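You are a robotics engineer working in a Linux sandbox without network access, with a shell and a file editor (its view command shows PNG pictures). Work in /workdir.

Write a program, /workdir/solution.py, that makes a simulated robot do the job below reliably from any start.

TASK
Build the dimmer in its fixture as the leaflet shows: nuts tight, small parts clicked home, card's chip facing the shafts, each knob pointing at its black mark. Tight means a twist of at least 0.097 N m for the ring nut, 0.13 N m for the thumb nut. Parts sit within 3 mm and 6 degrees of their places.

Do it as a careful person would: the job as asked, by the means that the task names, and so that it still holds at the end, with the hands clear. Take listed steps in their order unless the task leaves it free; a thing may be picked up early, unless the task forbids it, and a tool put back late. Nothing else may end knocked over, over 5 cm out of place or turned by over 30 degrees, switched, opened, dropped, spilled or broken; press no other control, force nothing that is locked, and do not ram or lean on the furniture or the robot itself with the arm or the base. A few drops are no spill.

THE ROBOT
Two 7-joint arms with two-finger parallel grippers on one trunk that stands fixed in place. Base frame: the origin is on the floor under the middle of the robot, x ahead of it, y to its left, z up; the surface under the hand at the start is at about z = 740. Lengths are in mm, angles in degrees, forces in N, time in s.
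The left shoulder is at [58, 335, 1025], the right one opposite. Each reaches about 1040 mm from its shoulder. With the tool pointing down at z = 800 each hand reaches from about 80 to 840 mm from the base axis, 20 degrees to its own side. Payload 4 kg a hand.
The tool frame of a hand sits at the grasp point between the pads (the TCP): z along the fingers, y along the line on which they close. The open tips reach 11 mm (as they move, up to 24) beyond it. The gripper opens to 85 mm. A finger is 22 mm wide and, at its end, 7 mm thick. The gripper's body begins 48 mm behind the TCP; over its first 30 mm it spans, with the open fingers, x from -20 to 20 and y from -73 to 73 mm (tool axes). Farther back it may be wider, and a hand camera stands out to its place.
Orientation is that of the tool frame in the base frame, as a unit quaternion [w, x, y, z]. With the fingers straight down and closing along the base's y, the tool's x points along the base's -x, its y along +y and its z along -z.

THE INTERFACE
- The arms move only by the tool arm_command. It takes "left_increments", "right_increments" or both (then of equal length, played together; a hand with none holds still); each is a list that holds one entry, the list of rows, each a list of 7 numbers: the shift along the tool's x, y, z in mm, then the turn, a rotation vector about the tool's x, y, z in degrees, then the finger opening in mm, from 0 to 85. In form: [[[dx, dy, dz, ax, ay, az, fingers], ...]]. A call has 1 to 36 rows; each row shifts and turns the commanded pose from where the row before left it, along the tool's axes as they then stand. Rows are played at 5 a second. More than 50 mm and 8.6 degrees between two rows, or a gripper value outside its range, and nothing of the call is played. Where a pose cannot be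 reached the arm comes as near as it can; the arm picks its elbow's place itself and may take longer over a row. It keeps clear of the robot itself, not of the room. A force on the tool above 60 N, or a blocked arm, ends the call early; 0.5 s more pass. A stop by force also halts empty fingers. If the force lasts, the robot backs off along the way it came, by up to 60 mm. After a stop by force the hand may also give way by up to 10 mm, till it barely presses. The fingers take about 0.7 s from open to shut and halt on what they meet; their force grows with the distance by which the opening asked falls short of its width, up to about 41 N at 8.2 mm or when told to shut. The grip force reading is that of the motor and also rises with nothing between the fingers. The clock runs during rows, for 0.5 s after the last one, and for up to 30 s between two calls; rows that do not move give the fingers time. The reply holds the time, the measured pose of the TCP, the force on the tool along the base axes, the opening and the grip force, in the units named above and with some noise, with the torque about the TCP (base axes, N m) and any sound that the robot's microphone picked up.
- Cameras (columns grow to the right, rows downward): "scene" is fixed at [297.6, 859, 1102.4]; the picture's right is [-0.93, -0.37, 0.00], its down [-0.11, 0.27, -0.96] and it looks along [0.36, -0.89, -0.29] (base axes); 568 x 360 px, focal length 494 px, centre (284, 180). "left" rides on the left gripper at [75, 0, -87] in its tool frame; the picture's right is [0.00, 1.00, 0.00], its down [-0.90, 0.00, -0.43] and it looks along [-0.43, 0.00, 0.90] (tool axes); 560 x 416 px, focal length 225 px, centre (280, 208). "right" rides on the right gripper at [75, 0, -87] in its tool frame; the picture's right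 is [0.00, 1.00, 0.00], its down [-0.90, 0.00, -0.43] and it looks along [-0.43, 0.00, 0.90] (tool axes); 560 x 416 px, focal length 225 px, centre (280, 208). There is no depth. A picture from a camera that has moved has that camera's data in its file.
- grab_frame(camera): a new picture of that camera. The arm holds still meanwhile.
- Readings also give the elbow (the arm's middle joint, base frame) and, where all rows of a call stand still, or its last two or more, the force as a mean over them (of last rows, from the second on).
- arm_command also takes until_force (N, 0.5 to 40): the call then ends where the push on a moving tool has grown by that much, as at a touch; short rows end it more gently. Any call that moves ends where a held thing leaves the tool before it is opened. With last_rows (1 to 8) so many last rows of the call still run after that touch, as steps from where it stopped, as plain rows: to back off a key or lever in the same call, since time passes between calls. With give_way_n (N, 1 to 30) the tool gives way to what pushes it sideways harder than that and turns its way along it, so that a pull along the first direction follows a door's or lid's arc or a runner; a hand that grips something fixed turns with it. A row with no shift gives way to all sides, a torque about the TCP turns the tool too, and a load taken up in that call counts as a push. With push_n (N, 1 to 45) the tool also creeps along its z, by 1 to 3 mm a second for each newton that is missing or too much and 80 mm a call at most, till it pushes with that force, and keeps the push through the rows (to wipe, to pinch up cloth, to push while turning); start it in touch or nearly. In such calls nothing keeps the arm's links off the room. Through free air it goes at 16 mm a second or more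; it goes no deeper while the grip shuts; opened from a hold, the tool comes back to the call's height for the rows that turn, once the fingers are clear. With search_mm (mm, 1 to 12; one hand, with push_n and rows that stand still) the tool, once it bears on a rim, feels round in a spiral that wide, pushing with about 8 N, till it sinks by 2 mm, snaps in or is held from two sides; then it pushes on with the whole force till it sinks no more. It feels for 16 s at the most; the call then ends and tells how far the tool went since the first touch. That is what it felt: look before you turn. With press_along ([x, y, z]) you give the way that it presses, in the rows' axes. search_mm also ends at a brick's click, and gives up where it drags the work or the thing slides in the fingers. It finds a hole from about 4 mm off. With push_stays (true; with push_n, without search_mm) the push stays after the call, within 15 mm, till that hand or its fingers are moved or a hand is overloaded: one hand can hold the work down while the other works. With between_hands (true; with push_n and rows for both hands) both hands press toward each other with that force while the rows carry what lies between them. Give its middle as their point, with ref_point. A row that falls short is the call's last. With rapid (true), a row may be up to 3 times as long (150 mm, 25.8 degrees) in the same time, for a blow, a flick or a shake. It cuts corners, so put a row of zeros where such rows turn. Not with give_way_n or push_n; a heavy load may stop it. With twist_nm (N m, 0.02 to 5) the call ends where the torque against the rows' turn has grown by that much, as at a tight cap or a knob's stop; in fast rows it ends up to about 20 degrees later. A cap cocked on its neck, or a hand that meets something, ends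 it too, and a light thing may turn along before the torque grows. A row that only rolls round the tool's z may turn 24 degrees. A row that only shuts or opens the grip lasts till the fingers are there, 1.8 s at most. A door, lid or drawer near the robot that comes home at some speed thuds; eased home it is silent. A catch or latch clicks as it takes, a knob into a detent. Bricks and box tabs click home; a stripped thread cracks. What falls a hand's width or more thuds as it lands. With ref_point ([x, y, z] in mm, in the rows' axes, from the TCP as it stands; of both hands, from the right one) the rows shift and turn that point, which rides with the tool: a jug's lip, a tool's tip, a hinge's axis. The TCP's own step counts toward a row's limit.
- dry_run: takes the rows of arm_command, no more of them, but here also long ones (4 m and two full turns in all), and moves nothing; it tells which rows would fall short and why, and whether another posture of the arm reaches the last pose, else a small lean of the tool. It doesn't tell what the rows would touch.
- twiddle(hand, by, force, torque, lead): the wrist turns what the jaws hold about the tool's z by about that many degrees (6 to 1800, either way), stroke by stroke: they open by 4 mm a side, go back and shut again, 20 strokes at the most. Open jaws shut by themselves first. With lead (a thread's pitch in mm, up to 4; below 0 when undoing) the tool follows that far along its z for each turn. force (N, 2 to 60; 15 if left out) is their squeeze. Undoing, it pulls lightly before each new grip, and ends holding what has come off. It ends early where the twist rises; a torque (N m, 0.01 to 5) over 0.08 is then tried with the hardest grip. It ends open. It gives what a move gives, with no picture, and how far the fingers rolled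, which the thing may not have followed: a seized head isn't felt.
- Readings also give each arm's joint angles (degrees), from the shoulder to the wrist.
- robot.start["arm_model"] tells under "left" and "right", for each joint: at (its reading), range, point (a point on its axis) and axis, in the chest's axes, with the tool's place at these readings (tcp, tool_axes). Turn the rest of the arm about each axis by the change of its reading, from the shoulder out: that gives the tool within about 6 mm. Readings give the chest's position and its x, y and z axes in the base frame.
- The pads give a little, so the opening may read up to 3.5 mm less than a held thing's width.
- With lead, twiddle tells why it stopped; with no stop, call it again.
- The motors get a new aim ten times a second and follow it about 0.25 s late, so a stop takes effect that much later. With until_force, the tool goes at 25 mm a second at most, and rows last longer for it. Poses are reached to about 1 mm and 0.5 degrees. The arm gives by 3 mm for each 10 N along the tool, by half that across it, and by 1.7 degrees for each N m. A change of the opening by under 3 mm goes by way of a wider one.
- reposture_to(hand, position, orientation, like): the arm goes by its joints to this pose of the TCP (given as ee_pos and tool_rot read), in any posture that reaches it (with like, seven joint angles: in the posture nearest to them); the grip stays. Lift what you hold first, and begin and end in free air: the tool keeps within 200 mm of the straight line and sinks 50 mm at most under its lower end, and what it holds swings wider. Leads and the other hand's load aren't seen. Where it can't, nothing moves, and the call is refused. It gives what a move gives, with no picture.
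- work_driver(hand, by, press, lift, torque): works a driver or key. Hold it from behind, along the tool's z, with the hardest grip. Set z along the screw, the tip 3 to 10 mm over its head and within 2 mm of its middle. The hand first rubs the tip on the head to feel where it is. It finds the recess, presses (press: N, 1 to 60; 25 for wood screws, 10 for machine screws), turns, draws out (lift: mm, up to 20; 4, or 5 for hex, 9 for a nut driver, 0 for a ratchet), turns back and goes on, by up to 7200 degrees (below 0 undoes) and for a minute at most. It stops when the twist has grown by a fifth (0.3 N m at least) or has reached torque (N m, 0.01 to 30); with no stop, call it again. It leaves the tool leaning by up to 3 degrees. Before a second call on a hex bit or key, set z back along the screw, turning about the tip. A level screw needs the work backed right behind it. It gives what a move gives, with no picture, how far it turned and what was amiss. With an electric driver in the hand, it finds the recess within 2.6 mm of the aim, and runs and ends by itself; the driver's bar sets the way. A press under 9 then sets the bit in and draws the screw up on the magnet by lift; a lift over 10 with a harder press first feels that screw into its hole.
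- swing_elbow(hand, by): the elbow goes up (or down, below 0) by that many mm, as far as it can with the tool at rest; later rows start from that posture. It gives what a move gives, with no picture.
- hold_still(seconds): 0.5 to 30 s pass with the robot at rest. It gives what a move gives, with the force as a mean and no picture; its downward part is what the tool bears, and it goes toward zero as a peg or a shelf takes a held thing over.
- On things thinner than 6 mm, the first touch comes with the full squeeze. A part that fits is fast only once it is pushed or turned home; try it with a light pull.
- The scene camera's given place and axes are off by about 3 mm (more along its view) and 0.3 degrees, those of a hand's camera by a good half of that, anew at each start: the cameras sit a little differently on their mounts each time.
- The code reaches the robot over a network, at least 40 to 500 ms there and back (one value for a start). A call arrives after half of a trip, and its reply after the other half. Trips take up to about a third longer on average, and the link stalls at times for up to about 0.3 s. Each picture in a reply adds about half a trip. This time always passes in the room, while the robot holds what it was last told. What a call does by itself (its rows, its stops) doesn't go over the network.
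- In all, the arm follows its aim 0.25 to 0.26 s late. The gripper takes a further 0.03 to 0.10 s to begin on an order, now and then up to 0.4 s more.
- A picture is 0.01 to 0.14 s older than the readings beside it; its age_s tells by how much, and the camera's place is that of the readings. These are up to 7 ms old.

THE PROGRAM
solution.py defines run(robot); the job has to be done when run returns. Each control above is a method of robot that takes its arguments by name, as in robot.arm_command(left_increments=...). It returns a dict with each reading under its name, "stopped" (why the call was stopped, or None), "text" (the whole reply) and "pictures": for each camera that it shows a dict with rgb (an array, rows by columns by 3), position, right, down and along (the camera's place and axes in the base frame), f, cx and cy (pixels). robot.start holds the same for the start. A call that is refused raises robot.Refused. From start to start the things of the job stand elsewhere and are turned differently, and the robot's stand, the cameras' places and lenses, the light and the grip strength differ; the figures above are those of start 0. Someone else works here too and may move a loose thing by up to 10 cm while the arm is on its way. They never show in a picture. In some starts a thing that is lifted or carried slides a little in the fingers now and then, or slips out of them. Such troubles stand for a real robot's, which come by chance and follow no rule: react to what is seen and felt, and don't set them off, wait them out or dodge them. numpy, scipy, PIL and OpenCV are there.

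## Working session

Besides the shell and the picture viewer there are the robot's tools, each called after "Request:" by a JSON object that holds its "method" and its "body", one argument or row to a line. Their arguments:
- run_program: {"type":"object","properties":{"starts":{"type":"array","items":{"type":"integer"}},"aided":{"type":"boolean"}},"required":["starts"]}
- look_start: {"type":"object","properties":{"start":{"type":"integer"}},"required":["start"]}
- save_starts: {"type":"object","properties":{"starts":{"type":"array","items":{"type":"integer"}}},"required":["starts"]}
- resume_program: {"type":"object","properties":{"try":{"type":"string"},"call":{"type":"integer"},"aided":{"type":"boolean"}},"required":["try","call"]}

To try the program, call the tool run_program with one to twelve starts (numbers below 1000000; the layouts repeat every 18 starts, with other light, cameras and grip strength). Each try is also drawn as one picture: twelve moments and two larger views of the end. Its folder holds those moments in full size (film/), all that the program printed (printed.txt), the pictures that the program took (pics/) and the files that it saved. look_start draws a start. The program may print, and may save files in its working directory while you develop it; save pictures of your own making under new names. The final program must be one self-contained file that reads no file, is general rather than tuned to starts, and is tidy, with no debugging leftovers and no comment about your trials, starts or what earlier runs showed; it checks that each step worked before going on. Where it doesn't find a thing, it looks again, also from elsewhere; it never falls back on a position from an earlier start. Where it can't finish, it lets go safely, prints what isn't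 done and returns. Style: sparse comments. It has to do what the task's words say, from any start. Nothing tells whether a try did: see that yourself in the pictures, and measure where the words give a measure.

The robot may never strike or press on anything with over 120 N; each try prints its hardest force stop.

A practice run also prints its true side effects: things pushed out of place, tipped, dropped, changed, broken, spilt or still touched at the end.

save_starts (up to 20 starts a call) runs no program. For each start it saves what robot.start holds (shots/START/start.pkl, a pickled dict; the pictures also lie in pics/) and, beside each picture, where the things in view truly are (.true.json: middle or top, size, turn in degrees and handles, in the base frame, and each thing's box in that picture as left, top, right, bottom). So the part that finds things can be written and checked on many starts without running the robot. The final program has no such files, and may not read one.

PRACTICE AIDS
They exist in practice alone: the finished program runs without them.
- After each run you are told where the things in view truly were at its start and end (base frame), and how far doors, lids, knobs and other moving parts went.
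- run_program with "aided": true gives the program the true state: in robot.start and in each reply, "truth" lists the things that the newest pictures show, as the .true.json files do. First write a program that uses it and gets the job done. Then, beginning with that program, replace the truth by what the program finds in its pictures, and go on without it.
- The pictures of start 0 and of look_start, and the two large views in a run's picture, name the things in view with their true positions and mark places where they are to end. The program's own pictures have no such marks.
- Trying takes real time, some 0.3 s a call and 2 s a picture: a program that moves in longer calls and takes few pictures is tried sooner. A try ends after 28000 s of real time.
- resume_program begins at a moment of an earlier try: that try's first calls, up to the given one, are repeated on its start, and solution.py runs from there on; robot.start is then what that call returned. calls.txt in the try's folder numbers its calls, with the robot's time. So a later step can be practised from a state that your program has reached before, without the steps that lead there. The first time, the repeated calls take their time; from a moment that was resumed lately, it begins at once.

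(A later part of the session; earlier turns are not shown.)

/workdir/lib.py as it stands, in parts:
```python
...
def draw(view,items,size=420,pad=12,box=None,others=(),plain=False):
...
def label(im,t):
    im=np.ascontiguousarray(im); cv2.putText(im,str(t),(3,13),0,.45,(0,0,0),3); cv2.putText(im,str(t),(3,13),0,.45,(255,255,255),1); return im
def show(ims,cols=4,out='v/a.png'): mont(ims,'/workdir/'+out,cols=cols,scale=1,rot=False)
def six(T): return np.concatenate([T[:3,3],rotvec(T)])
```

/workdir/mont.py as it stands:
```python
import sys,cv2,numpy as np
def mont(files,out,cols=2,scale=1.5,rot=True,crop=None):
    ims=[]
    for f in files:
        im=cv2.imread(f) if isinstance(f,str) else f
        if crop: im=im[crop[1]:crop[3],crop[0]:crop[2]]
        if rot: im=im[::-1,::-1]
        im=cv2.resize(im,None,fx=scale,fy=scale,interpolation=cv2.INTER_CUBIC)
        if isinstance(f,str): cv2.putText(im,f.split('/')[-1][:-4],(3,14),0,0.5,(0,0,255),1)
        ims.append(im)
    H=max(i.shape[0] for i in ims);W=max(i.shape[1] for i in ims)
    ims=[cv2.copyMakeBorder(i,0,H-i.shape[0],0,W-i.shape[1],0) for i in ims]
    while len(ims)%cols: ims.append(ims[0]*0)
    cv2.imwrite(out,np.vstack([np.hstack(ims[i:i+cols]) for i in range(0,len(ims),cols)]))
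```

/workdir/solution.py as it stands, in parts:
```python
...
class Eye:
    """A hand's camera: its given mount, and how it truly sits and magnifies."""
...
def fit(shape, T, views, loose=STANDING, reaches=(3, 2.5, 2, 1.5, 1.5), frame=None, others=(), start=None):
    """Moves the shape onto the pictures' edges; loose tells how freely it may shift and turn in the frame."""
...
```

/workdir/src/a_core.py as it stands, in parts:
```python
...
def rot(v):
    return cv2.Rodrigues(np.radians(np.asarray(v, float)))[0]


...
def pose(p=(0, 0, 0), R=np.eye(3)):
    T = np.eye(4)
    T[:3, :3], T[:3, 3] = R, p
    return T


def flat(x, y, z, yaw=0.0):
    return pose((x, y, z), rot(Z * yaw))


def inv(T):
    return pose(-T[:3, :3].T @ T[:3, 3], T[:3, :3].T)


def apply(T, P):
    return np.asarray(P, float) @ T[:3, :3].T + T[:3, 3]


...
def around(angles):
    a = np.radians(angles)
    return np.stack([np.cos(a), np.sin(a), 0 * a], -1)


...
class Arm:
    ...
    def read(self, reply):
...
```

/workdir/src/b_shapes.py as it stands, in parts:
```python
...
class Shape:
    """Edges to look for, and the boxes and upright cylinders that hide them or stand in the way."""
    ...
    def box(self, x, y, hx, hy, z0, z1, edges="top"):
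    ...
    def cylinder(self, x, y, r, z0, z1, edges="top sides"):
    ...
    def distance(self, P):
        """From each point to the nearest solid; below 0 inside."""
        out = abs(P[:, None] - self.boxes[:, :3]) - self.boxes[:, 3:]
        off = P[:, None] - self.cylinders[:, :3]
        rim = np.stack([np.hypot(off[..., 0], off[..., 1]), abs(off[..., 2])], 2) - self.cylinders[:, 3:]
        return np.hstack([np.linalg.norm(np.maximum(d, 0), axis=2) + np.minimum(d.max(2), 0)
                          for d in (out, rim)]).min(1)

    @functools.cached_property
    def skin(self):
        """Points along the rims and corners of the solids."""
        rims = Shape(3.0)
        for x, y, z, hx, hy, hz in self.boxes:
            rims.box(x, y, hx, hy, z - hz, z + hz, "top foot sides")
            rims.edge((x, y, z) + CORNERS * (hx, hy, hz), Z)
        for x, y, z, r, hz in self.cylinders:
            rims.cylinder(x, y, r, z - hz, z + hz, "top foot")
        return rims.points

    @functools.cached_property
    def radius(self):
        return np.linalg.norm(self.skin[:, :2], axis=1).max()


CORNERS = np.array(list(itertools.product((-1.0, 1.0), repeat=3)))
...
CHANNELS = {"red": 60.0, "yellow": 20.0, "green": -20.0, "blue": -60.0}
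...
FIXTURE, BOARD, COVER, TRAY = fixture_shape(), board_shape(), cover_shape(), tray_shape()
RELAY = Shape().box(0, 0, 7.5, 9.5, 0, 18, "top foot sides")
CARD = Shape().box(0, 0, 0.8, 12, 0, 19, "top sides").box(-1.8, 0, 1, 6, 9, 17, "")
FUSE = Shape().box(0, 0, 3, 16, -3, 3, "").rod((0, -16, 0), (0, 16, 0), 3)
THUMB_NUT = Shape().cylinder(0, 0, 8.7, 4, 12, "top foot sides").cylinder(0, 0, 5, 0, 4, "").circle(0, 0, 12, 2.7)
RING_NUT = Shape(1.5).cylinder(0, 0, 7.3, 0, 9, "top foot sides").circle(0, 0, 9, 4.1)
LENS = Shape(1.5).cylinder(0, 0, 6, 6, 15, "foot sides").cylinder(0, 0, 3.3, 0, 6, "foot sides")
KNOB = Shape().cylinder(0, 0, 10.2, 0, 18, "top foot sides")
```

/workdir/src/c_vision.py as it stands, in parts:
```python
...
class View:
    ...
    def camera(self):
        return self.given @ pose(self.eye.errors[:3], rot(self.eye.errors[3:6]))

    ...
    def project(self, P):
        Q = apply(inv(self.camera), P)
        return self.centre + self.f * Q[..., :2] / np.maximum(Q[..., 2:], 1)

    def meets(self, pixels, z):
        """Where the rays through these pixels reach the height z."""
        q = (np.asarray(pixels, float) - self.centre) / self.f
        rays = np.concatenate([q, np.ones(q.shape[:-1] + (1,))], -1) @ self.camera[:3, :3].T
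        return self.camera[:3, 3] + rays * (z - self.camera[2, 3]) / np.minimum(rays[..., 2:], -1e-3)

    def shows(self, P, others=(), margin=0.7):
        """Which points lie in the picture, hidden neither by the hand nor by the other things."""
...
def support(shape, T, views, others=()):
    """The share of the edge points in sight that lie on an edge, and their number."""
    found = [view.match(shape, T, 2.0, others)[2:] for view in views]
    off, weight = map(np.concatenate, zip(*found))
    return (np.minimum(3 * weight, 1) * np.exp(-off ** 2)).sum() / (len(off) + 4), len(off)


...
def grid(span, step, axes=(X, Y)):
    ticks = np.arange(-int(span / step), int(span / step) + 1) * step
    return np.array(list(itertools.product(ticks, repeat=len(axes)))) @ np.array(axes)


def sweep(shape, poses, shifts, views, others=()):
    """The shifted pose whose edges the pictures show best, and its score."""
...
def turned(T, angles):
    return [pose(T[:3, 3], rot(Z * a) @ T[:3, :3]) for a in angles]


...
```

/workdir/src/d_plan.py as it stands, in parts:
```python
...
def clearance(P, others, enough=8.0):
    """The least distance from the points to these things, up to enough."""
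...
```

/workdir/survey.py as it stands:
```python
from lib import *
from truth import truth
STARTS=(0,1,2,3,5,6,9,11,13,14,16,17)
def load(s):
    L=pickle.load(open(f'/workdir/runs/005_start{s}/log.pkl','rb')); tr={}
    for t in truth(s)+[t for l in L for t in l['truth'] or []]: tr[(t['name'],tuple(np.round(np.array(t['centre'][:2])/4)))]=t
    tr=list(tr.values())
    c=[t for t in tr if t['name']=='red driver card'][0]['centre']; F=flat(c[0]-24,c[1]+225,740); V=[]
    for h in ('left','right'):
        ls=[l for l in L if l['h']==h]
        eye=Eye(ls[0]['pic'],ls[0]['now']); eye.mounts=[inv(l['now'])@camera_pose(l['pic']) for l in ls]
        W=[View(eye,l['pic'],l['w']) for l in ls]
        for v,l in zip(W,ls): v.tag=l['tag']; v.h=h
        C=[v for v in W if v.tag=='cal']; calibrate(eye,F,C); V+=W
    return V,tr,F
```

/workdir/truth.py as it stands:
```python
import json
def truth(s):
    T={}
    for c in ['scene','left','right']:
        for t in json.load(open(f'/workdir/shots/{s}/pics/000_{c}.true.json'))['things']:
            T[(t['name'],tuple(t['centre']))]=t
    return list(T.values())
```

View /workdir/v/a.png

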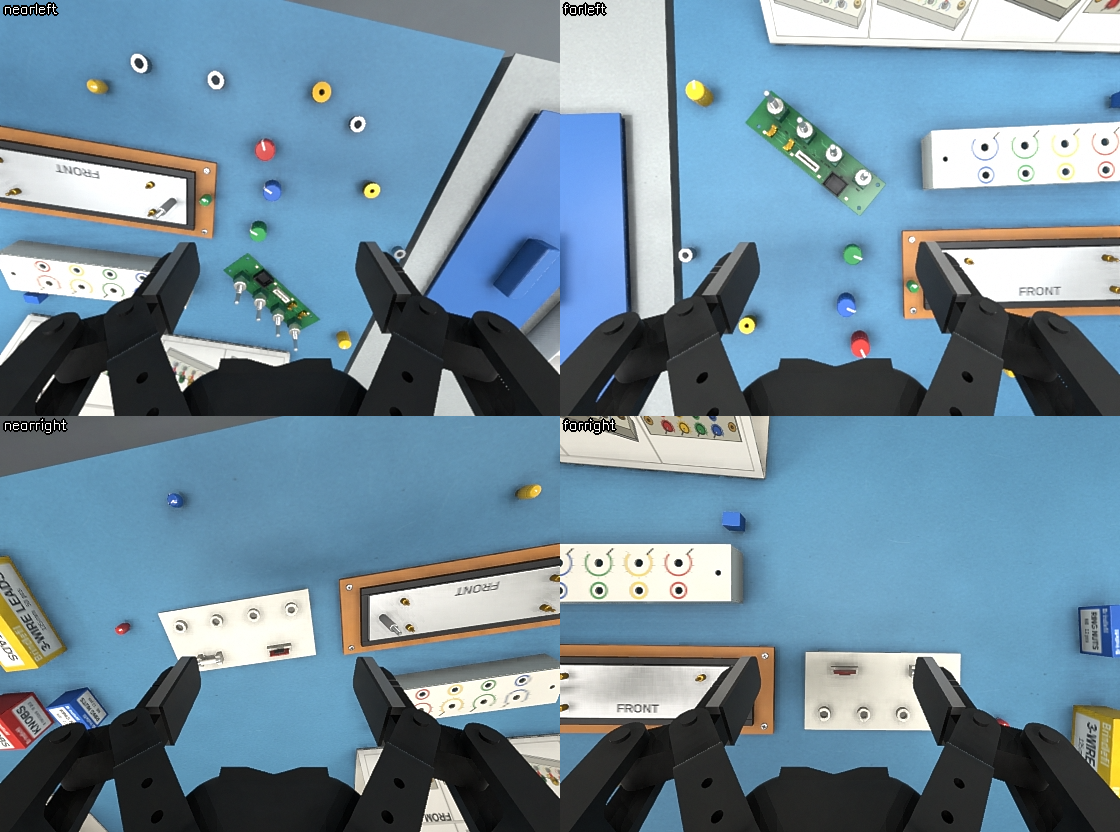

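```bash
cd /workdir
cat > src/e_find.py <<'E'


# ---------------------------------------------------------------- the parts

@dataclasses.dataclass(eq=False)
class Kind:
    """A sort of part; period is the turn after which it looks the same, 0 if it is round."""
    name: str
    shape: Shape
    colours: tuple
    period: int = 0
    grips: list = ()


@dataclasses.dataclass(eq=False)
class Thing:
    kind: Kind
    pose: np.ndarray
    score: float = 1.0

    def __iter__(self):
        return iter((self.kind.shape, self.pose))

    @property
    def at(self):
        return self.pose[:3, 3]


METAL = ("pale", "other", "dark")
fixture_kind = Kind("fixture", FIXTURE, ("orange",), 180)
tray_kind = Kind("tray", TRAY, ("pale",), 360)
board_kind = Kind("board", BOARD, ("green",), 360)
cover_kind = Kind("cover", COVER, ("pale",), 360)
relay_kind = Kind("relay", RELAY, ("blue",), 180)
card_kind = Kind("card", CARD, ("red", "dark"), 360)
fuse_kind = Kind("fuse", FUSE, METAL, 180)
thumb_kind = Kind("thumb nut", THUMB_NUT, ("yellow", "orange"))
ring_kind = Kind("ring nut", RING_NUT, METAL)
lens_kinds = {colour: Kind(colour + " lens", LENS, (colour,)) for colour in CHANNELS}
knob_kinds = {colour: Kind(colour + " knob", KNOB, (colour,)) for colour in CHANNELS}
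SMALL = [relay_kind, thumb_kind, ring_kind, *lens_kinds.values(), *knob_kinds.values()]


# ---------------------------------------------------------------- finding things

def coloured(labels, colours):
    return np.isin(labels, [LABEL[name] for name in colours])


def slab_guesses(kind, views, middle, count, cell=4.0):
    """Poses at which a large part's top face fits the colours seen from above."""
    x, y, z, hx, hy, hz = kind.shape.boxes[0]
    nx, ny = int(400 / cell), int(560 / cell)
    P = middle + np.stack([*np.mgrid[-nx:nx + 1, -ny:ny + 1] * cell, np.full((2 * nx + 1, 2 * ny + 1), z + hz)], 2)
    total, seen = np.zeros((2, *P.shape[:2]), np.float32)
    for view in views:
        u = view.project(P).astype(np.float32)
        labels = cv2.remap(view.labels, u, None, cv2.INTER_NEAREST, borderValue=LABEL["hidden"])
        total += coloured(labels, kind.colours)
        seen += labels != LABEL["hidden"]
    chart = np.where(seen > 0, total / np.maximum(seen, 1), 0.25).astype(np.float32)
    n = int((np.hypot(hx, hy) + 12) / cell)
    Q = np.stack([*np.mgrid[-n:n + 1, -n:n + 1] * cell, np.zeros((2 * n + 1, 2 * n + 1))], 2)
    yaws, scores = np.arange(-90, 90, 4), []
    for yaw in yaws:
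        out = (abs(Q @ rot(Z * yaw))[..., :2] - (hx, hy)).max(2)
        face = (out < 0) & (out > (-12 if kind is fixture_kind else -hx))
        band = (out > 2) & (out < 10)
        scores.append(cv2.filter2D(chart, -1, (face / face.sum() - band / band.sum()).astype(np.float32)))
    best, yaw = np.max(scores, 0), yaws[np.argmax(scores, 0)]
    for _ in range(count):
        peak = np.unravel_index(best.argmax(), best.shape)
        if best[peak] > 0.2:
            yield flat(*P[peak][:2], middle[2], yaw[peak]), best[peak]
        best[np.linalg.norm(P - P[peak], axis=2) < 70] = 0


def settle_on(kind, T, views, others=(), span=5.0, turn=3.0):
    """The part's pose near T as its edges show it."""
    angles = np.arange(-turn, turn + 0.1, 1.5 if kind.shape.radius > 50 else 6) if kind.period else (0,)
    T, _ = sweep(kind.shape, turned(T, angles), grid(span, max(span / 6, 0.6)), views, others)
    T = fit(kind.shape, T, views, (20, 20, 0, 0, 0, 20 * bool(kind.period)), others=others)
    return Thing(kind, T, support(kind.shape, T, views, others)[0])


def find_large(kind, views, middle, others=()):
    found = []
    for T, _ in slab_guesses(kind, views, middle, 4):
        if all(np.linalg.norm(T[:2, 3] - other.at[:2]) > 30 for other in others):
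            near = [view for view in views if view.shows(apply(T, kind.shape.points[::5])).mean() > 0.2]
            found += [settle_on(kind, guess, near, others, 12, 4.5) for guess in turned(T, (0, 180)) if near]
        if found and max(thing.score for thing in found) > 0.6:
            break
    return max(found, key=lambda thing: thing.score, default=None)


def floor_under(p, table, others):
    """The height of the highest broad face under p."""
    heights = [table]
    for shape, T in others:
        x, y, _ = apply(inv(T), p)
        heights += [T[2, 3] + z + hz for bx, by, z, hx, hy, hz in shape.boxes
                    if hx > 20 and abs(x - bx) < hx and abs(y - by) < hy]
    return max(heights)


def silhouette(view, kind, T):
    """The share of the part's colours within its outline, less that just outside; None if too little shows."""
    hulls = [view.project(apply(T, P)) for P in kind.shape.solids]
    low = np.floor(np.vstack(hulls).min(0) - 6).astype(int)
    high = np.ceil(np.vstack(hulls).max(0) + 7).astype(int)
    if (low < -6).any() or (high > view.size + 6).any():
        return None
    low, high = np.maximum(low, 0), np.minimum(high, view.size)
    labels = view.labels[low[1]:high[1], low[0]:high[0]]
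    mask = np.zeros(labels.shape, np.uint8)
    for u in hulls:
        cv2.fillConvexPoly(mask, cv2.convexHull(np.rint(8 * (u - low)).astype(np.int32)), 1, shift=3)
    inside = cv2.erode(mask, None) > 0
    band = cv2.dilate(mask, None, iterations=3) > cv2.dilate(mask, None)
    clear, own = labels != LABEL["hidden"], coloured(labels, kind.colours)
    if (inside & clear).sum() <= 0.7 * inside.sum() or not (band & clear).any():
        return None
    return own[inside & clear].mean() - own[band & clear].mean()


def blobs(view, colours):
    mask = cv2.morphologyEx(coloured(view.labels, colours).astype(np.uint8), cv2.MORPH_OPEN, np.ones((2, 2), np.uint8))
    for contour in cv2.findContours(mask, cv2.RETR_LIST, cv2.CHAIN_APPROX_SIMPLE)[0]:
        if cv2.contourArea(contour, True) < 0:
            m = cv2.moments(cv2.convexHull(contour))
            if 25 < m["m00"] < 9000:
                yield np.array([m["m10"], m["m01"]]) / m["m00"] - 0.5, m["m00"]


def small_guesses(kind, view, middle, others):
    centre = kind.shape.skin.mean(0)
    for pixel, area in blobs(view, kind.colours):
        p = view.meets(pixel, middle[2] + centre[2])
        if abs(p[0] - middle[0]) > 400 or abs(p[1] - middle[1]) > 560:
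            continue
        floor = floor_under(p, middle[2], others)
        T = flat(*view.meets(pixel, floor + centre[2])[:2], floor)
        outline = cv2.convexHull(view.project(apply(T, kind.shape.skin)).astype(np.float32))
        if 0.4 < area / cv2.contourArea(outline) < 1.6:
            yield T
E
python - <<'E'
import re
p='/workdir/src/b_shapes.py'; s=open(p).read()
old=s[s.index('    @functools.cached_property\n    def skin'):s.index('    @functools.cached_property\n    def radius')]
new='''    @functools.cached_property
    def solids(self):
        """For each solid, points along its rims and corners."""
        found = []
        for x, y, z, hx, hy, hz in self.boxes:
            rims = Shape(3.0).box(x, y, hx, hy, z - hz, z + hz, "top foot sides")
            found.append(np.vstack([rims.points, (x, y, z) + CORNERS * (hx, hy, hz)]))
        for x, y, z, r, hz in self.cylinders:
            found.append(Shape(3.0).cylinder(x, y, r, z - hz, z + hz, "top foot").points)
        return found

    @functools.cached_property
    def skin(self):
        return np.vstack(self.solids)

'''
open(p,'w').write(s.replace(old,new))
E
cat > t6.py <<'E'
from lib import *
from truth import truth
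for s in range(18):
    st=pickle.load(open(f'shots/{s}/start.pkl','rb'))
    class Rb: start=st
    V=[]
    for h in ('left','right'):
        a=Arm(Rb,h); V.append(View(Eye(st['pictures'][h],a.now),st['pictures'][h],a.width))
    V.append(View(Eye(st['pictures']['scene'],np.eye(4)),st['pictures']['scene']))
    c=[t for t in truth(s) if t['name']=='red driver card']
    t0=time.time(); G=list(slab_guesses(fixture_kind,V,np.array([600,0,740.]),2))
    print(s,[(six(T)[[0,1,5]],round(float(sc),2)) for T,sc in G],c and (c[0]['centre'][0]-24,c[0]['centre'][1]+225),round(time.time()-t0,2))
E
python t6.py
```

```text
0 [(array([640., -12.,   2.]), 0.71), (array([640., -84.,   2.]), 0.43)] (640.0, -10.0) 0.83
1 [(array([640., -12.,  -2.]), 0.68), (array([640., -84.,   2.]), 0.38)] (640.0, -10.0) 0.79
2 [(array([640., -60.,   2.]), 0.71), (array([ 640., -132.,   -2.]), 0.43)] (640.0, -60.0) 0.72
3 [(array([744., -12.,   2.]), 0.76), (array([740.,  60.,   2.]), 0.46)] (740.0, -10.0) 0.74
4 [(array([692.,  -8.,   2.]), 0.72), (array([692., -80.,  -2.]), 0.42)] (690.0, -10.0) 0.78
5 [(array([688., -12.,   2.]), 0.71), (array([688.,  60.,   2.]), 0.44)] (690.0, -10.0) 0.84
6 [(array([692., -60.,  -2.]), 0.66), (array([ 692., -132.,    2.]), 0.45)] (690.0, -60.0) 0.76
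7 [(array([640.,  40.,  -2.]), 0.58), (array([640., -32.,  -2.]), 0.37)] (640.0, 40.0) 0.74
8 [(array([640.,  40.,   2.]), 0.63), (array([640., 112.,   2.]), 0.36)] (640.0, 40.0) 0.75
9 [(array([592., -12.,   2.]), 0.72), (array([592., -84.,   2.]), 0.46)] (590.0, -10.0) 0.75
10 [(array([644., -60.,   2.]), 0.62), (array([640.,  12.,   2.]), 0.38)] (640.0, -60.0) 0.74
11 [(array([688.,  40.,   2.]), 0.55), (array([688., -32.,  -2.]), 0.33)] (690.0, 40.0) 0.78
12 [(array([592.,  40.,   2.]), 0.73), (array([592., -32.,   2.]), 0.47)] (590.0, 40.0) 0.73
13 [(array([536.,  36.,  -2.]), 0.53), (array([536., 108.,   2.]), 0.31)] (540.0, 40.0) 0.79
14 [(array([636.,  44.,   2.]), 0.62), (array([636., 116.,   2.]), 0.37)] (640.0, 40.0) 0.73
15 [(array([ 592., -108.,    2.]), 0.63), (array([592., -36.,  -2.]), 0.41)] (590.0, -110.0) 0.82
16 [(array([592., -60.,   2.]), 0.72), (array([588.,  12.,   2.]), 0.44)] (590.0, -60.0) 0.73
17 [(array([640.,  40.,   2.]), 0.68), (array([640., -32.,  -2.]), 0.42)] (640.0, 40.0) 0.76
```

```bash
cd /workdir && sed -i 's/np.arange(-90, 90, 4)/np.arange(-88, 92, 4)/' src/e_find.py && cat > t7.py <<'E'
from survey import *
for s in [int(a) for a in sys.argv[1:]] or STARTS:
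    V,tr,F=load(s); V=[v for v in V if v.tag!='cal']
    known=[Thing(fixture_kind,F)]; t0=time.time(); out=[]
    for kind,name in ((tray_kind,'card'),(cover_kind,'cover'),(board_kind,'board')):
        th=find_large(kind,V,F[:3,3],known)
        t=[t for t in tr if name in t['name']][0]; T=flat(*t['centre'][:2],740,t['yaw']+90)
        if kind is tray_kind: T=T@flat(-24,-45,0)
        out.append((kind.name,None if th is None else (six(inv(T)@th.pose)[[0,1,5]].round(1),round(float(th.score),2))))
        if th: known.append(th)
    print(s,*out,round(time.time()-t0,1))
    pickle.dump([(k.kind.name,k.pose) for k in known],open(f'/tmp/known{s}.pkl','wb'))
E
python t7.py
```

```text
0 ('tray', (array([-0.3,  0.7, -0.3]), 0.74)) ('cover', (array([-142.2,   37.5,  177.3]), 0.26)) ('board', (array([1.3, 0.8, 0.3]), 0.79)) 6.7
1 ('tray', (array([-0.3,  0.6,  0.3]), 0.76)) ('cover', (array([  57.5, -300.5,   36.4]), 0.32)) ('board', (array([0.6, 0.1, 0.1]), 0.75)) 5.3
2 ('tray', (array([ 0.6, -0.5,  0.1]), 0.86)) ('cover', (array([-78. , 460.2,  72.2]), 0.2)) ('board', (array([ 1.3, -0.1, -0. ]), 0.77)) 5.3
3 ('tray', (array([  6.5, 324.5,   0. ]), 0.74)) ('cover', (array([189.1, 223.3, -19.4]), 0.3)) ('board', (array([-0.2,  0.6,  0.4]), 0.8)) 6.6
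5 ('tray', (array([-0.7, -0. ,  0.2]), 0.88)) ('cover', (array([-348.6,  228.1,  123. ]), 0.19)) ('board', (array([0.7, 0.3, 0.4]), 0.72)) 5.3
6 ('tray', (array([-0.9, -0. ,  0.1]), 0.81)) ('cover', (array([ 1.3,  0.8, -0.1]), 0.8)) ('board', (array([-2.9, -0.7, -0.1]), 0.79)) 4.9
9 ('tray', (array([ 1.1, -0. , -0.1]), 0.82)) ('cover', (array([-131.6,  400.7,   72.1]), 0.21)) ('board', (array([ 0.4, -0.4, -0.1]), 0.82)) 3.5
11 ('tray', (array([ 0.3,  0.1, -0. ]), 0.84)) ('cover', (array([ 0.6, -0.5,  0.1]), 0.79)) ('board', (array([-1. , -0.1,  0.5]), 0.79)) 3.2
13 ('tray', (array([-1.3,  0.6, -0. ]), 0.82)) ('cover', (array([0.7, 0.2, 0.3]), 0.78)) ('board', (array([2.1, 1.7, 0. ]), 0.77)) 2.8
14 ('tray', (array([ 0.2, -0.8,  0.4]), 0.75)) ('cover', (array([-1.3, -0.4, -0.2]), 0.78)) ('board', (array([-1.1,  0.1, -0.1]), 0.8)) 3.0
16 ('tray', (array([-0.8,  0.1,  0. ]), 0.82)) ('cover', (array([-194.9,  404.3,   92.7]), 0.2)) ('board', (array([-0.3, -0.7, -0.1]), 0.78)) 2.7
17 ('tray', (array([-0.6, -0.2,  0.1]), 0.87)) ('cover', (array([0.1, 1.3, 0.4]), 0.62)) ('board', (array([-0.7, -0.9, -0.2]), 0.69)) 2.8
```

```bash
cd /workdir && cat > t8.py <<'E'
from survey import *
ims=[]
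for s in (0,3,9):
    V,tr,F=load(s); V=[v for v in V if v.tag!='cal']; middle=F[:3,3]; cell=2.
    nx,ny=200,280
    P = middle + np.stack([*np.mgrid[-nx:nx + 1, -ny:ny + 1] * cell, np.full((2 * nx + 1, 2 * ny + 1), 30)], 2)
    tot=np.zeros(P.shape,np.float32); total, seen = np.zeros((2, *P.shape[:2]), np.float32)
    for view in V:
        u = view.project(P).astype(np.float32)
        labels = cv2.remap(view.labels, u, None, cv2.INTER_NEAREST, borderValue=LABEL["hidden"])
        total += coloured(labels, ('pale',)); ok= labels != LABEL["hidden"]; seen +=ok
        tot+=cv2.remap(view.smooth,u,None,cv2.INTER_LINEAR)*ok[...,None]
    ims+=[(tot/np.maximum(seen,1)[...,None]).astype(np.uint8)[::-1,::-1,::-1].copy(), cv2.cvtColor((255*np.where(seen>0,total/np.maximum(seen,1),.25)).astype(np.uint8)[::-1,::-1].copy(),cv2.COLOR_GRAY2BGR)]
    t=[t for t in tr if 'cover' in t['name']][0]; print(t['centre'],t['yaw'],[(six(T)[[0,1,5]],round(float(sc),2)) for T,sc in slab_guesses(cover_kind,V,middle,8)])
show(ims,cols=2)
E
python t8.py
```

```text
[766.0, -4.0, 755.0] 91.0 [(array([696., 394., -88.]), 0.71), (array([624., 394., -88.]), 0.69), (array([896., -38.,   0.]), 0.68), (array([820., 398., -88.]), 0.64), (array([908., 166.,  -4.]), 0.62), (array([528., 394., -88.]), 0.61), (array([900.,  54.,  -4.]), 0.6), (array([768., -14.,   0.]), 0.6)]
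[898.0, -93.0, 755.0] -73.0 [(array([788., 398., -88.]), 0.72), (array([1000.,  -26.,    0.]), 0.7), (array([716., 394., -88.]), 0.7), (array([1004.,  182.,   -4.]), 0.68), (array([920., 398., -88.]), 0.64), (array([644., 398.,  88.]), 0.63), (array([1000.,   78.,   -4.]), 0.62), (array([900., -94.,  16.]), 0.59)]
[756.0, 56.0, 755.0] -72.0 [(array([642., 398., -88.]), 0.71), (array([570., 394., -88.]), 0.67), (array([774., 398., -88.]), 0.64), (array([498., 398.,  88.]), 0.59), (array([862.,  86.,   4.]), 0.59), (array([ 862., -110.,   -4.]), 0.59), (array([754.,  62.,  20.]), 0.59), (array([578., -26.,   0.]), 0.53)]
```

View /workdir/v/a.png

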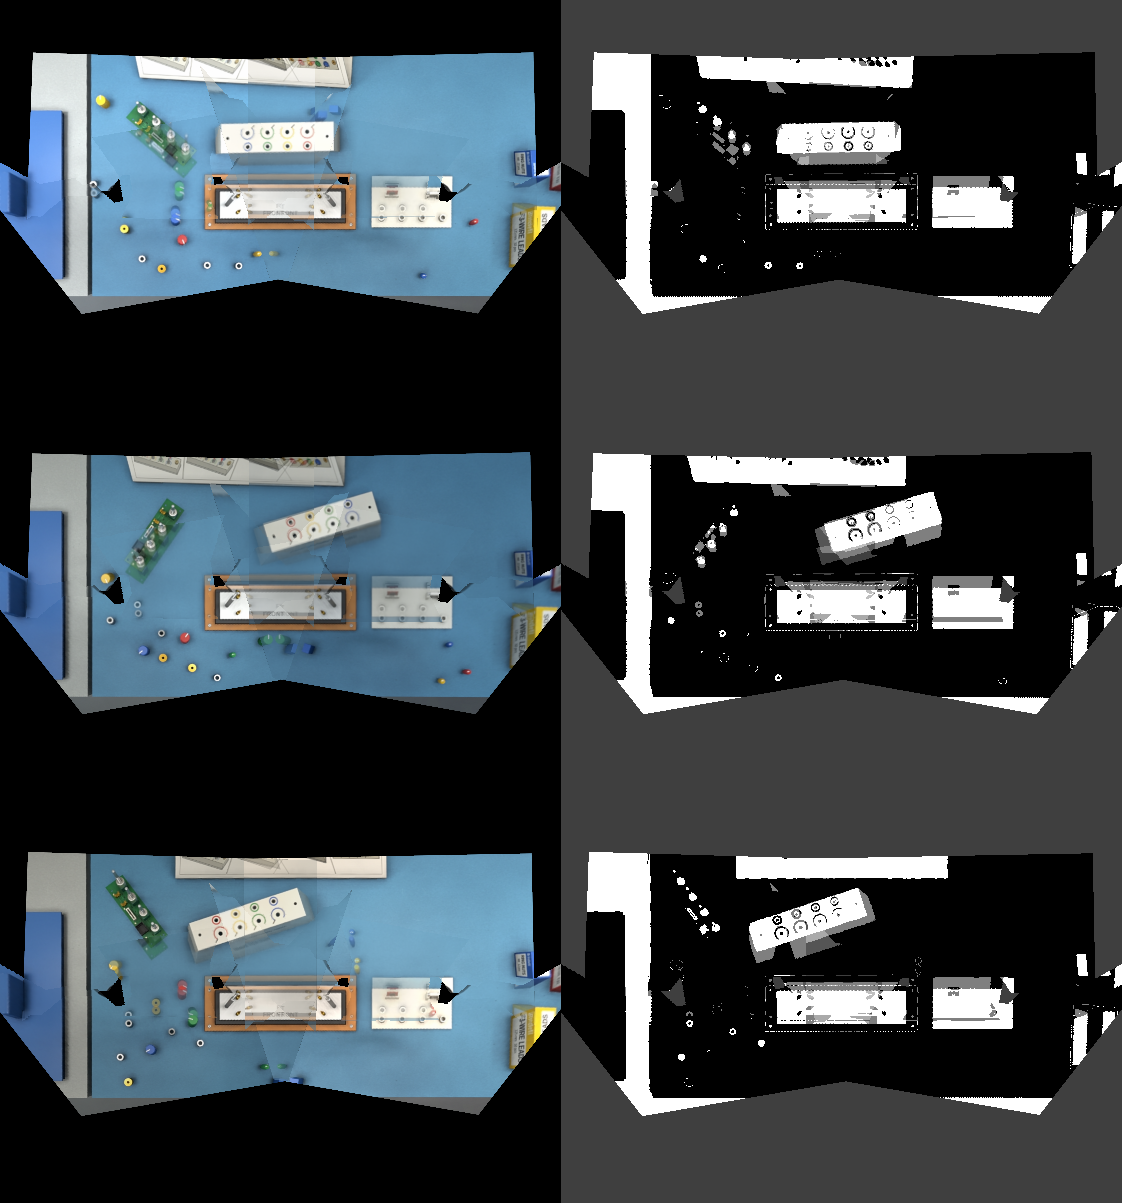

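```bash
cd /workdir && python - <<'E'
p='/workdir/src/e_find.py'; s=open(p).read()
old=s[s.index('        out = (abs(Q @ rot'):s.index('    best, yaw = np.max')]
new='''        out = abs(Q @ rot(Z * yaw))[..., :2] - (hx, hy)
        face = (out.max(2) < 0) & (out.max(2) > (-12 if kind is fixture_kind else -hx))
        bands = [(abs(out[..., k] - 8) < 5) & (out[..., 1 - k] < 0) for k in (0, 1)]
        scores.append(np.minimum(*[cv2.filter2D(chart, -1, np.float32(face / face.sum() - band / band.sum()))
                                   for band in bands]))
'''
open(p,'w').write(s.replace(old,new))
E
sed -i "s/(tray_kind,'card')/(tray_kind,'driver card')/" t7.py; python t7.py; python t6.py | cut -c1-120
```

```text
0 ('tray', (array([-0.3,  0.7, -0.3]), 0.74)) ('cover', (array([-0.4, -0.2,  0.2]), 0.74)) ('board', (array([1.3, 0.8, 0.3]), 0.79)) 5.0
1 ('tray', (array([-0.3,  0.6,  0.3]), 0.76)) ('cover', (array([ 0.5, -1.1,  0.3]), 0.76)) ('board', (array([0.6, 0.1, 0.1]), 0.75)) 4.6
2 ('tray', (array([ 0.6, -0.5,  0.1]), 0.86)) ('cover', (array([ 0.6, -0.1, -0.2]), 0.79)) ('board', (array([ 1.3, -0.1, -0. ]), 0.77)) 5.9
3 ('tray', (array([ 0.6, -0.5, -0.7]), 0.59)) ('cover', (array([ 2.1, -0.1, -0.3]), 0.65)) ('board', (array([-0.2,  0.6,  0.4]), 0.8)) 6.5
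5 ('tray', (array([-0.7, -0. ,  0.2]), 0.88)) ('cover', (array([-1.2, -0.7, -0. ]), 0.64)) ('board', (array([0.7, 0.3, 0.4]), 0.72)) 5.2
6 ('tray', (array([-0.9, -0. ,  0.1]), 0.81)) ('cover', (array([ 1.3,  0.8, -0.1]), 0.8)) ('board', (array([-2.9, -0.7, -0.1]), 0.79)) 5.8
9 ('tray', (array([ 1.1, -0. , -0.1]), 0.82)) ('cover', (array([ 0.3, -0.6,  0.3]), 0.82)) ('board', (array([ 0.4, -0.4, -0.1]), 0.82)) 4.5
11 ('tray', (array([ 0.3,  0.1, -0. ]), 0.84)) ('cover', (array([ 0.6, -0.5,  0.1]), 0.79)) ('board', (array([-1. , -0.1,  0.5]), 0.79)) 5.2
13 ('tray', (array([-1.3,  0.6, -0. ]), 0.82)) ('cover', (array([0.7, 0.2, 0.3]), 0.78)) ('board', (array([2.1, 1.7, 0. ]), 0.77)) 5.1
14 ('tray', (array([ 0.2, -0.8,  0.4]), 0.75)) ('cover', (array([-1.3, -0.4, -0.2]), 0.78)) ('board', (array([-1.1,  0.1, -0.1]), 0.8)) 5.0
16 ('tray', (array([-0.8,  0.1,  0. ]), 0.82)) ('cover', (array([-0.9,  0.2, -0.1]), 0.73)) ('board', (array([-0.3, -0.7, -0.1]), 0.78)) 5.3
17 ('tray', (array([-0.6, -0.2,  0.1]), 0.87)) ('cover', (array([0.1, 1.3, 0.4]), 0.62)) ('board', (array([-0.7, -0.9, -0.2]), 0.69)) 5.3
0 [(array([640., -12.,   0.]), 0.81), (array([640., -84.,   0.]), 0.41)] (640.0, -10.0) 1.13
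1 [(array([640., -12.,   0.]), 0.76), (array([640., -84.,   0.]), 0.34)] (640.0, -10.0) 1.01
2 [(array([640., -60.,   0.]), 0.75), (array([ 640., -132.,    0.]), 0.37)] (640.0, -60.0) 1.3
3 [(array([744., -12.,   0.]), 0.83), (array([744.,  60.,   0.]), 0.44)] (740.0, -10.0) 1.03
4 [(array([692.,  -8.,   0.]), 0.85), (array([692., -80.,   0.]), 0.42)] (690.0, -10.0) 1.0
5 [(array([688., -12.,   0.]), 0.71), (array([688.,  60.,   4.]), 0.37)] (690.0, -10.0) 1.12
6 [(array([692., -60.,   0.]), 0.68), (array([ 692., -132.,    0.]), 0.39)] (690.0, -60.0) 1.06
7 [(array([640.,  40.,   0.]), 0.68), (array([644., 112.,   0.]), 0.37)] (640.0, 40.0) 1.18
8 [(array([640.,  40.,   0.]), 0.72), (array([640., 112.,   0.]), 0.36)] (640.0, 40.0) 0.94
9 [(array([592., -12.,   0.]), 0.73), (array([592., -84.,   0.]), 0.37)] (590.0, -10.0) 0.99
10 [(array([644., -60.,   0.]), 0.69), (array([644.,  12.,   0.]), 0.37)] (640.0, -60.0) 1.03
11 [(array([692.,  40.,   0.]), 0.58), (array([608.,  28.,   0.]), 0.3)] (690.0, 40.0) 1.02
12 [(array([592.,  40.,   0.]), 0.8), (array([592., 112.,   0.]), 0.39)] (590.0, 40.0) 0.96
13 [(array([540.,  36.,   0.]), 0.61), (array([536., 108.,   0.]), 0.29)] (540.0, 40.0) 1.07
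14 [(array([640.,  44.,   0.]), 0.69), (array([640., 116.,   0.]), 0.34)] (640.0, 40.0) 0.97
15 [(array([ 592., -108.,    0.]), 0.66), (array([592., -36.,   0.]), 0.34)] (590.0, -110.0) 0.97
16 [(array([592., -60.,   0.]), 0.83), (array([592.,  12.,   0.]), 0.4)] (590.0, -60.0) 0.91
17 [(array([640.,  40.,   0.]), 0.77), (array([640., -32.,  -4.]), 0.37)] (640.0, 40.0) 0.86
```

```bash
cd /workdir && python - <<'E'
p='/workdir/src/c_vision.py'; s=open(p).read()
s=s.replace("sum() / (len(off) + 4), len(off)","sum() / (len(off) + len(shape.points) / 16), len(off)")
open(p,'w').write(s)
p='/workdir/src/e_find.py'; s=open(p).read()
s=s.replace("if all(np.linalg.norm(T[:2, 3] - other.at[:2]) > 30 for other in others):","if clearance(apply(T, [(0, 0, 1)]), others) > 0:")
open(p,'w').write(s)
E
cat > t9.py <<'E'
from survey import *
KN={k.name:k for k in (fixture_kind,tray_kind,cover_kind,board_kind)}
def tname(n): return n.replace(' lamp','').replace('blue relay','relay')
def dark(view,T,z,r):
    P=apply(T,np.vstack([[0,0,z],(0,0,z)+1.2*around(np.arange(0,360,90))])); Q=apply(T,(0,0,z)+r*around(np.arange(0,360,30)))
    g=lambda P: cv2.remap(view.smooth,view.project(P)[None].astype(np.float32),None,cv2.INTER_LINEAR)[0].sum(1)
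    return g(P).mean()/(np.median(g(Q))+1)
rows=[]
for s in [int(a) for a in sys.argv[1:]] or STARTS:
    V,tr,F=load(s); V=[v for v in V if v.tag!='cal']
    known=[Thing(KN[n],T) for n,T in pickle.load(open(f'/tmp/known{s}.pkl','rb'))]; t0=time.time()
    for kind in SMALL:
        done=[]
        for i,view in enumerate(V):
            for T in small_guesses(kind,view,F[:3,3],known):
                if clearance(apply(T,[(0,0,5)]),known)<3: continue
                s0=silhouette(view,kind,T)
                if s0 is None or s0<.3: continue
                th=settle_on(kind,T,[view],known,2.5,90 if kind.period else 0)
                s1=silhouette(view,kind,th.pose)
                t=min(tr,key=lambda t:np.hypot(*(t['centre'][:2]-th.at[:2]))); d=np.hypot(*(t['centre'][:2]-th.at[:2]))
                h=kind.shape.skin[:,2].max()
                rows.append((s,kind.name,tname(t['name']) if d<12 else '-',i,d,s0,s1 or 0,th.score,dark(view,th.pose,h,5.7),np.linalg.norm(view.camera[:3,3]-th.at),*(th.at-F[:3,3])))
    print(s,time.time()-t0)
pickle.dump(rows,open('/tmp/rows.pkl','wb'))
E
python t9.py; cat > t10.py <<'E'
import pickle,numpy as np,collections
np.set_printoptions(precision=2,suppress=True,linewidth=160)
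rows=pickle.load(open('/tmp/rows.pkl','rb')); G=collections.defaultdict(list)
for r in rows: G[r[1],r[2]].append(r[4:9])
for k in sorted(G):
    A=np.array(G[k]); print(k,len(A),*[f'{n}{np.percentile(A[:,i],(0,10,50,90,100))}' for i,n in enumerate(('d','s0','s1','e','hole')) if n not in('s0',) and (n!='d' or k[0]==k[1])])
E
python t10.py
```

```text
0 3.084322929382324
1 2.303077220916748
2 1.8482706546783447
3 2.1988253593444824
5 2.0820188522338867
6 2.571890115737915
9 1.902451515197754
11 2.1032607555389404
13 2.2310454845428467
14 2.6422033309936523
16 2.405311107635498
17 2.1228652000427246
('blue knob', '-') 7 s1[0.67 0.69 0.71 0.73 0.74] e[0.53 0.53 0.56 0.58 0.59] hole[1.02 1.02 1.06 1.07 1.07]
('blue knob', 'blue knob') 17 d[0.52 0.65 1.34 1.93 2.45] s1[0.87 0.88 0.91 0.95 0.96] e[0.47 0.51 0.61 0.74 0.79] hole[1.01 1.05 1.12 1.25 1.34]
('blue knob', 'relay') 15 s1[0.6  0.73 0.9  0.95 0.96] e[0.34 0.44 0.51 0.62 0.66] hole[0.98 0.99 1.   1.01 1.01]
('blue lens', '-') 3 s1[0.   0.   0.   0.72 0.9 ] e[0.46 0.46 0.46 0.6  0.63] hole[0.62 0.68 0.89 0.89 0.89]
('blue lens', 'blue lens') 18 d[0.56 0.6  1.17 2.68 3.42] s1[0.43 0.73 0.92 1.   1.  ] e[0.4  0.63 0.76 0.84 0.86] hole[0.88 0.94 1.31 1.58 1.7 ]
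('blue lens', 'relay') 1 s1[0.68 0.68 0.68 0.68 0.68] e[0.39 0.39 0.39 0.39 0.39] hole[0.98 0.98 0.98 0.98 0.98]
('green knob', '-') 3 s1[0.22 0.26 0.41 0.6  0.64] e[0.38 0.38 0.41 0.5  0.52] hole[0.6  0.68 1.   1.01 1.01]
('green knob', 'green knob') 23 d[0.3  0.41 0.93 2.1  2.52] s1[0.75 0.84 0.89 0.92 0.93] e[0.49 0.57 0.73 0.78 0.83] hole[1.05 1.08 1.19 1.3  1.48]
('green lens', '-') 10 s1[0.45 0.52 0.63 0.73 0.95] e[0.45 0.51 0.56 0.63 0.66] hole[0.37 0.48 0.63 1.25 1.38]
('green lens', 'green lens') 16 d[0.1  0.29 1.11 2.28 2.74] s1[0.75 0.8  0.85 0.9  1.  ] e[0.75 0.75 0.79 0.85 0.86] hole[0.75 0.97 1.43 1.69 1.9 ]
('red knob', 'red knob') 21 d[0.18 0.2  1.01 1.55 1.83] s1[0.93 0.93 0.95 0.96 0.97] e[0.61 0.66 0.74 0.82 0.86] hole[1.08 1.1  1.2  1.26 1.35]
('red lens', '-') 12 s1[0.52 0.61 0.67 0.79 0.8 ] e[0.47 0.51 0.57 0.62 0.68] hole[0.41 0.45 0.62 1.02 1.18]
('red lens', 'red lens') 15 d[0.25 0.47 1.1  1.99 2.32] s1[0.82 0.94 0.99 0.99 1.  ] e[0.64 0.66 0.74 0.78 0.8 ] hole[0.84 0.94 1.15 1.43 1.5 ]
('relay', '-') 7 s1[0.69 0.69 0.72 0.74 0.75] e[0.6  0.61 0.64 0.66 0.67] hole[0.96 0.99 1.01 1.04 1.05]
('relay', 'blue knob') 17 s1[0.7  0.72 0.79 0.92 0.94] e[0.39 0.47 0.54 0.6  0.63] hole[0.98 0.99 1.03 1.14 1.33]
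('relay', 'blue lens') 1 s1[0.51 0.51 0.51 0.51 0.51] e[0.28 0.28 0.28 0.28 0.28] hole[0.92 0.92 0.92 0.92 0.92]
('relay', 'relay') 15 d[ 0.1   0.42  1.22  4.11 10.39] s1[0.64 0.88 0.98 1.   1.  ] e[0.45 0.53 0.63 0.69 0.78] hole[0.98 0.99 1.   1.01 1.03]
('ring nut', '-') 30 s1[0.1  0.43 0.67 0.78 0.91] e[0.   0.27 0.48 0.63 0.75] hole[0.83 0.9  1.03 1.2  1.37]
('ring nut', 'red lens') 1 s1[0.23 0.23 0.23 0.23 0.23] e[0.48 0.48 0.48 0.48 0.48] hole[0.92 0.92 0.92 0.92 0.92]
('ring nut', 'ring nut') 57 d[0.14 0.49 0.9  1.67 2.97] s1[0.64 0.74 0.89 0.99 1.  ] e[0.69 0.74 0.82 0.84 0.9 ] hole[0.11 0.14 0.22 0.29 0.41]
('thumb nut', '-') 51 s1[0.   0.21 0.38 0.98 1.  ] e[0.19 0.26 0.5  0.78 0.88] hole[0.1  0.16 0.94 1.03 1.04]
('thumb nut', 'thumb nut') 18 d[0.08 0.29 0.79 1.79 2.84] s1[0.93 0.94 0.97 1.   1.  ] e[0.69 0.74 0.83 0.86 0.87] hole[0.12 0.13 0.21 0.31 0.44]
('thumb nut', 'yellow knob') 10 s1[0.   0.51 0.68 0.74 0.75] e[0.37 0.38 0.43 0.59 0.62] hole[0.99 1.   1.06 1.19 1.2 ]
('thumb nut', 'yellow lens') 17 s1[0.47 0.5  0.54 0.61 0.69] e[0.34 0.34 0.39 0.46 0.47] hole[1.07 1.17 1.23 1.41 1.45]
('yellow knob', '-') 14 s1[0.3  0.33 0.66 0.74 0.77] e[0.28 0.29 0.33 0.46 0.51] hole[0.54 0.56 0.94 1.2  1.73]
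('yellow knob', 'thumb nut') 16 s1[0.59 0.61 0.67 0.73 0.78] e[0.26 0.29 0.38 0.43 0.55] hole[0.46 0.49 0.58 1.23 1.71]
('yellow knob', 'yellow knob') 17 d[0.27 0.41 0.99 1.66 3.13] s1[0.   0.57 0.99 1.   1.  ] e[0.7  0.72 0.8  0.85 0.86] hole[1.02 1.04 1.07 1.11 1.14]
('yellow lens', '-') 11 s1[-0.08  0.39  0.72  0.8   0.96] e[0.44 0.46 0.59 0.62 0.64] hole[0.58 0.61 0.82 1.07 1.09]
('yellow lens', 'thumb nut') 3 s1[0.57 0.61 0.74 0.76 0.76] e[0.57 0.58 0.62 0.62 0.62] hole[0.85 0.86 0.91 1.02 1.04]
('yellow lens', 'yellow knob') 2 s1[0.62 0.62 0.64 0.66 0.67] e[0.42 0.44 0.52 0.6  0.62] hole[1.08 1.11 1.22 1.33 1.36]
('yellow lens', 'yellow lens') 19 d[0.37 0.62 1.25 2.7  4.78] s1[0.51 0.87 0.98 1.   1.  ] e[0.44 0.5  0.67 0.75 0.79] hole[1.17 1.23 1.33 1.54 1.69]
```

```bash
cd /workdir && cat > t11.py <<'E'
from survey import *
ims=[]
for s in (0,3,9,14):
    V,tr,F=load(s)
    for t in tr:
        if 'knob' in t['name'] or 'relay' in t['name'] or 'ring' in t['name'] and len(ims)%6==5:
            T=flat(*t['centre'][:2],740); ok=[v for v in V if v.shows(apply(T,KNOB.skin)).all()]
            if ok:
                v=min(ok,key=lambda v:np.linalg.norm(v.camera[:3,3]-T[:3,3])); ims.append(label(draw(v,[(KNOB,T)],180,6,plain=True),f"{t['name']} {np.linalg.norm(v.camera[:3,3]-T[:3,3]):.0f}"))
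show(ims,cols=7)
E
python t11.py
```

```text
(no output)
```

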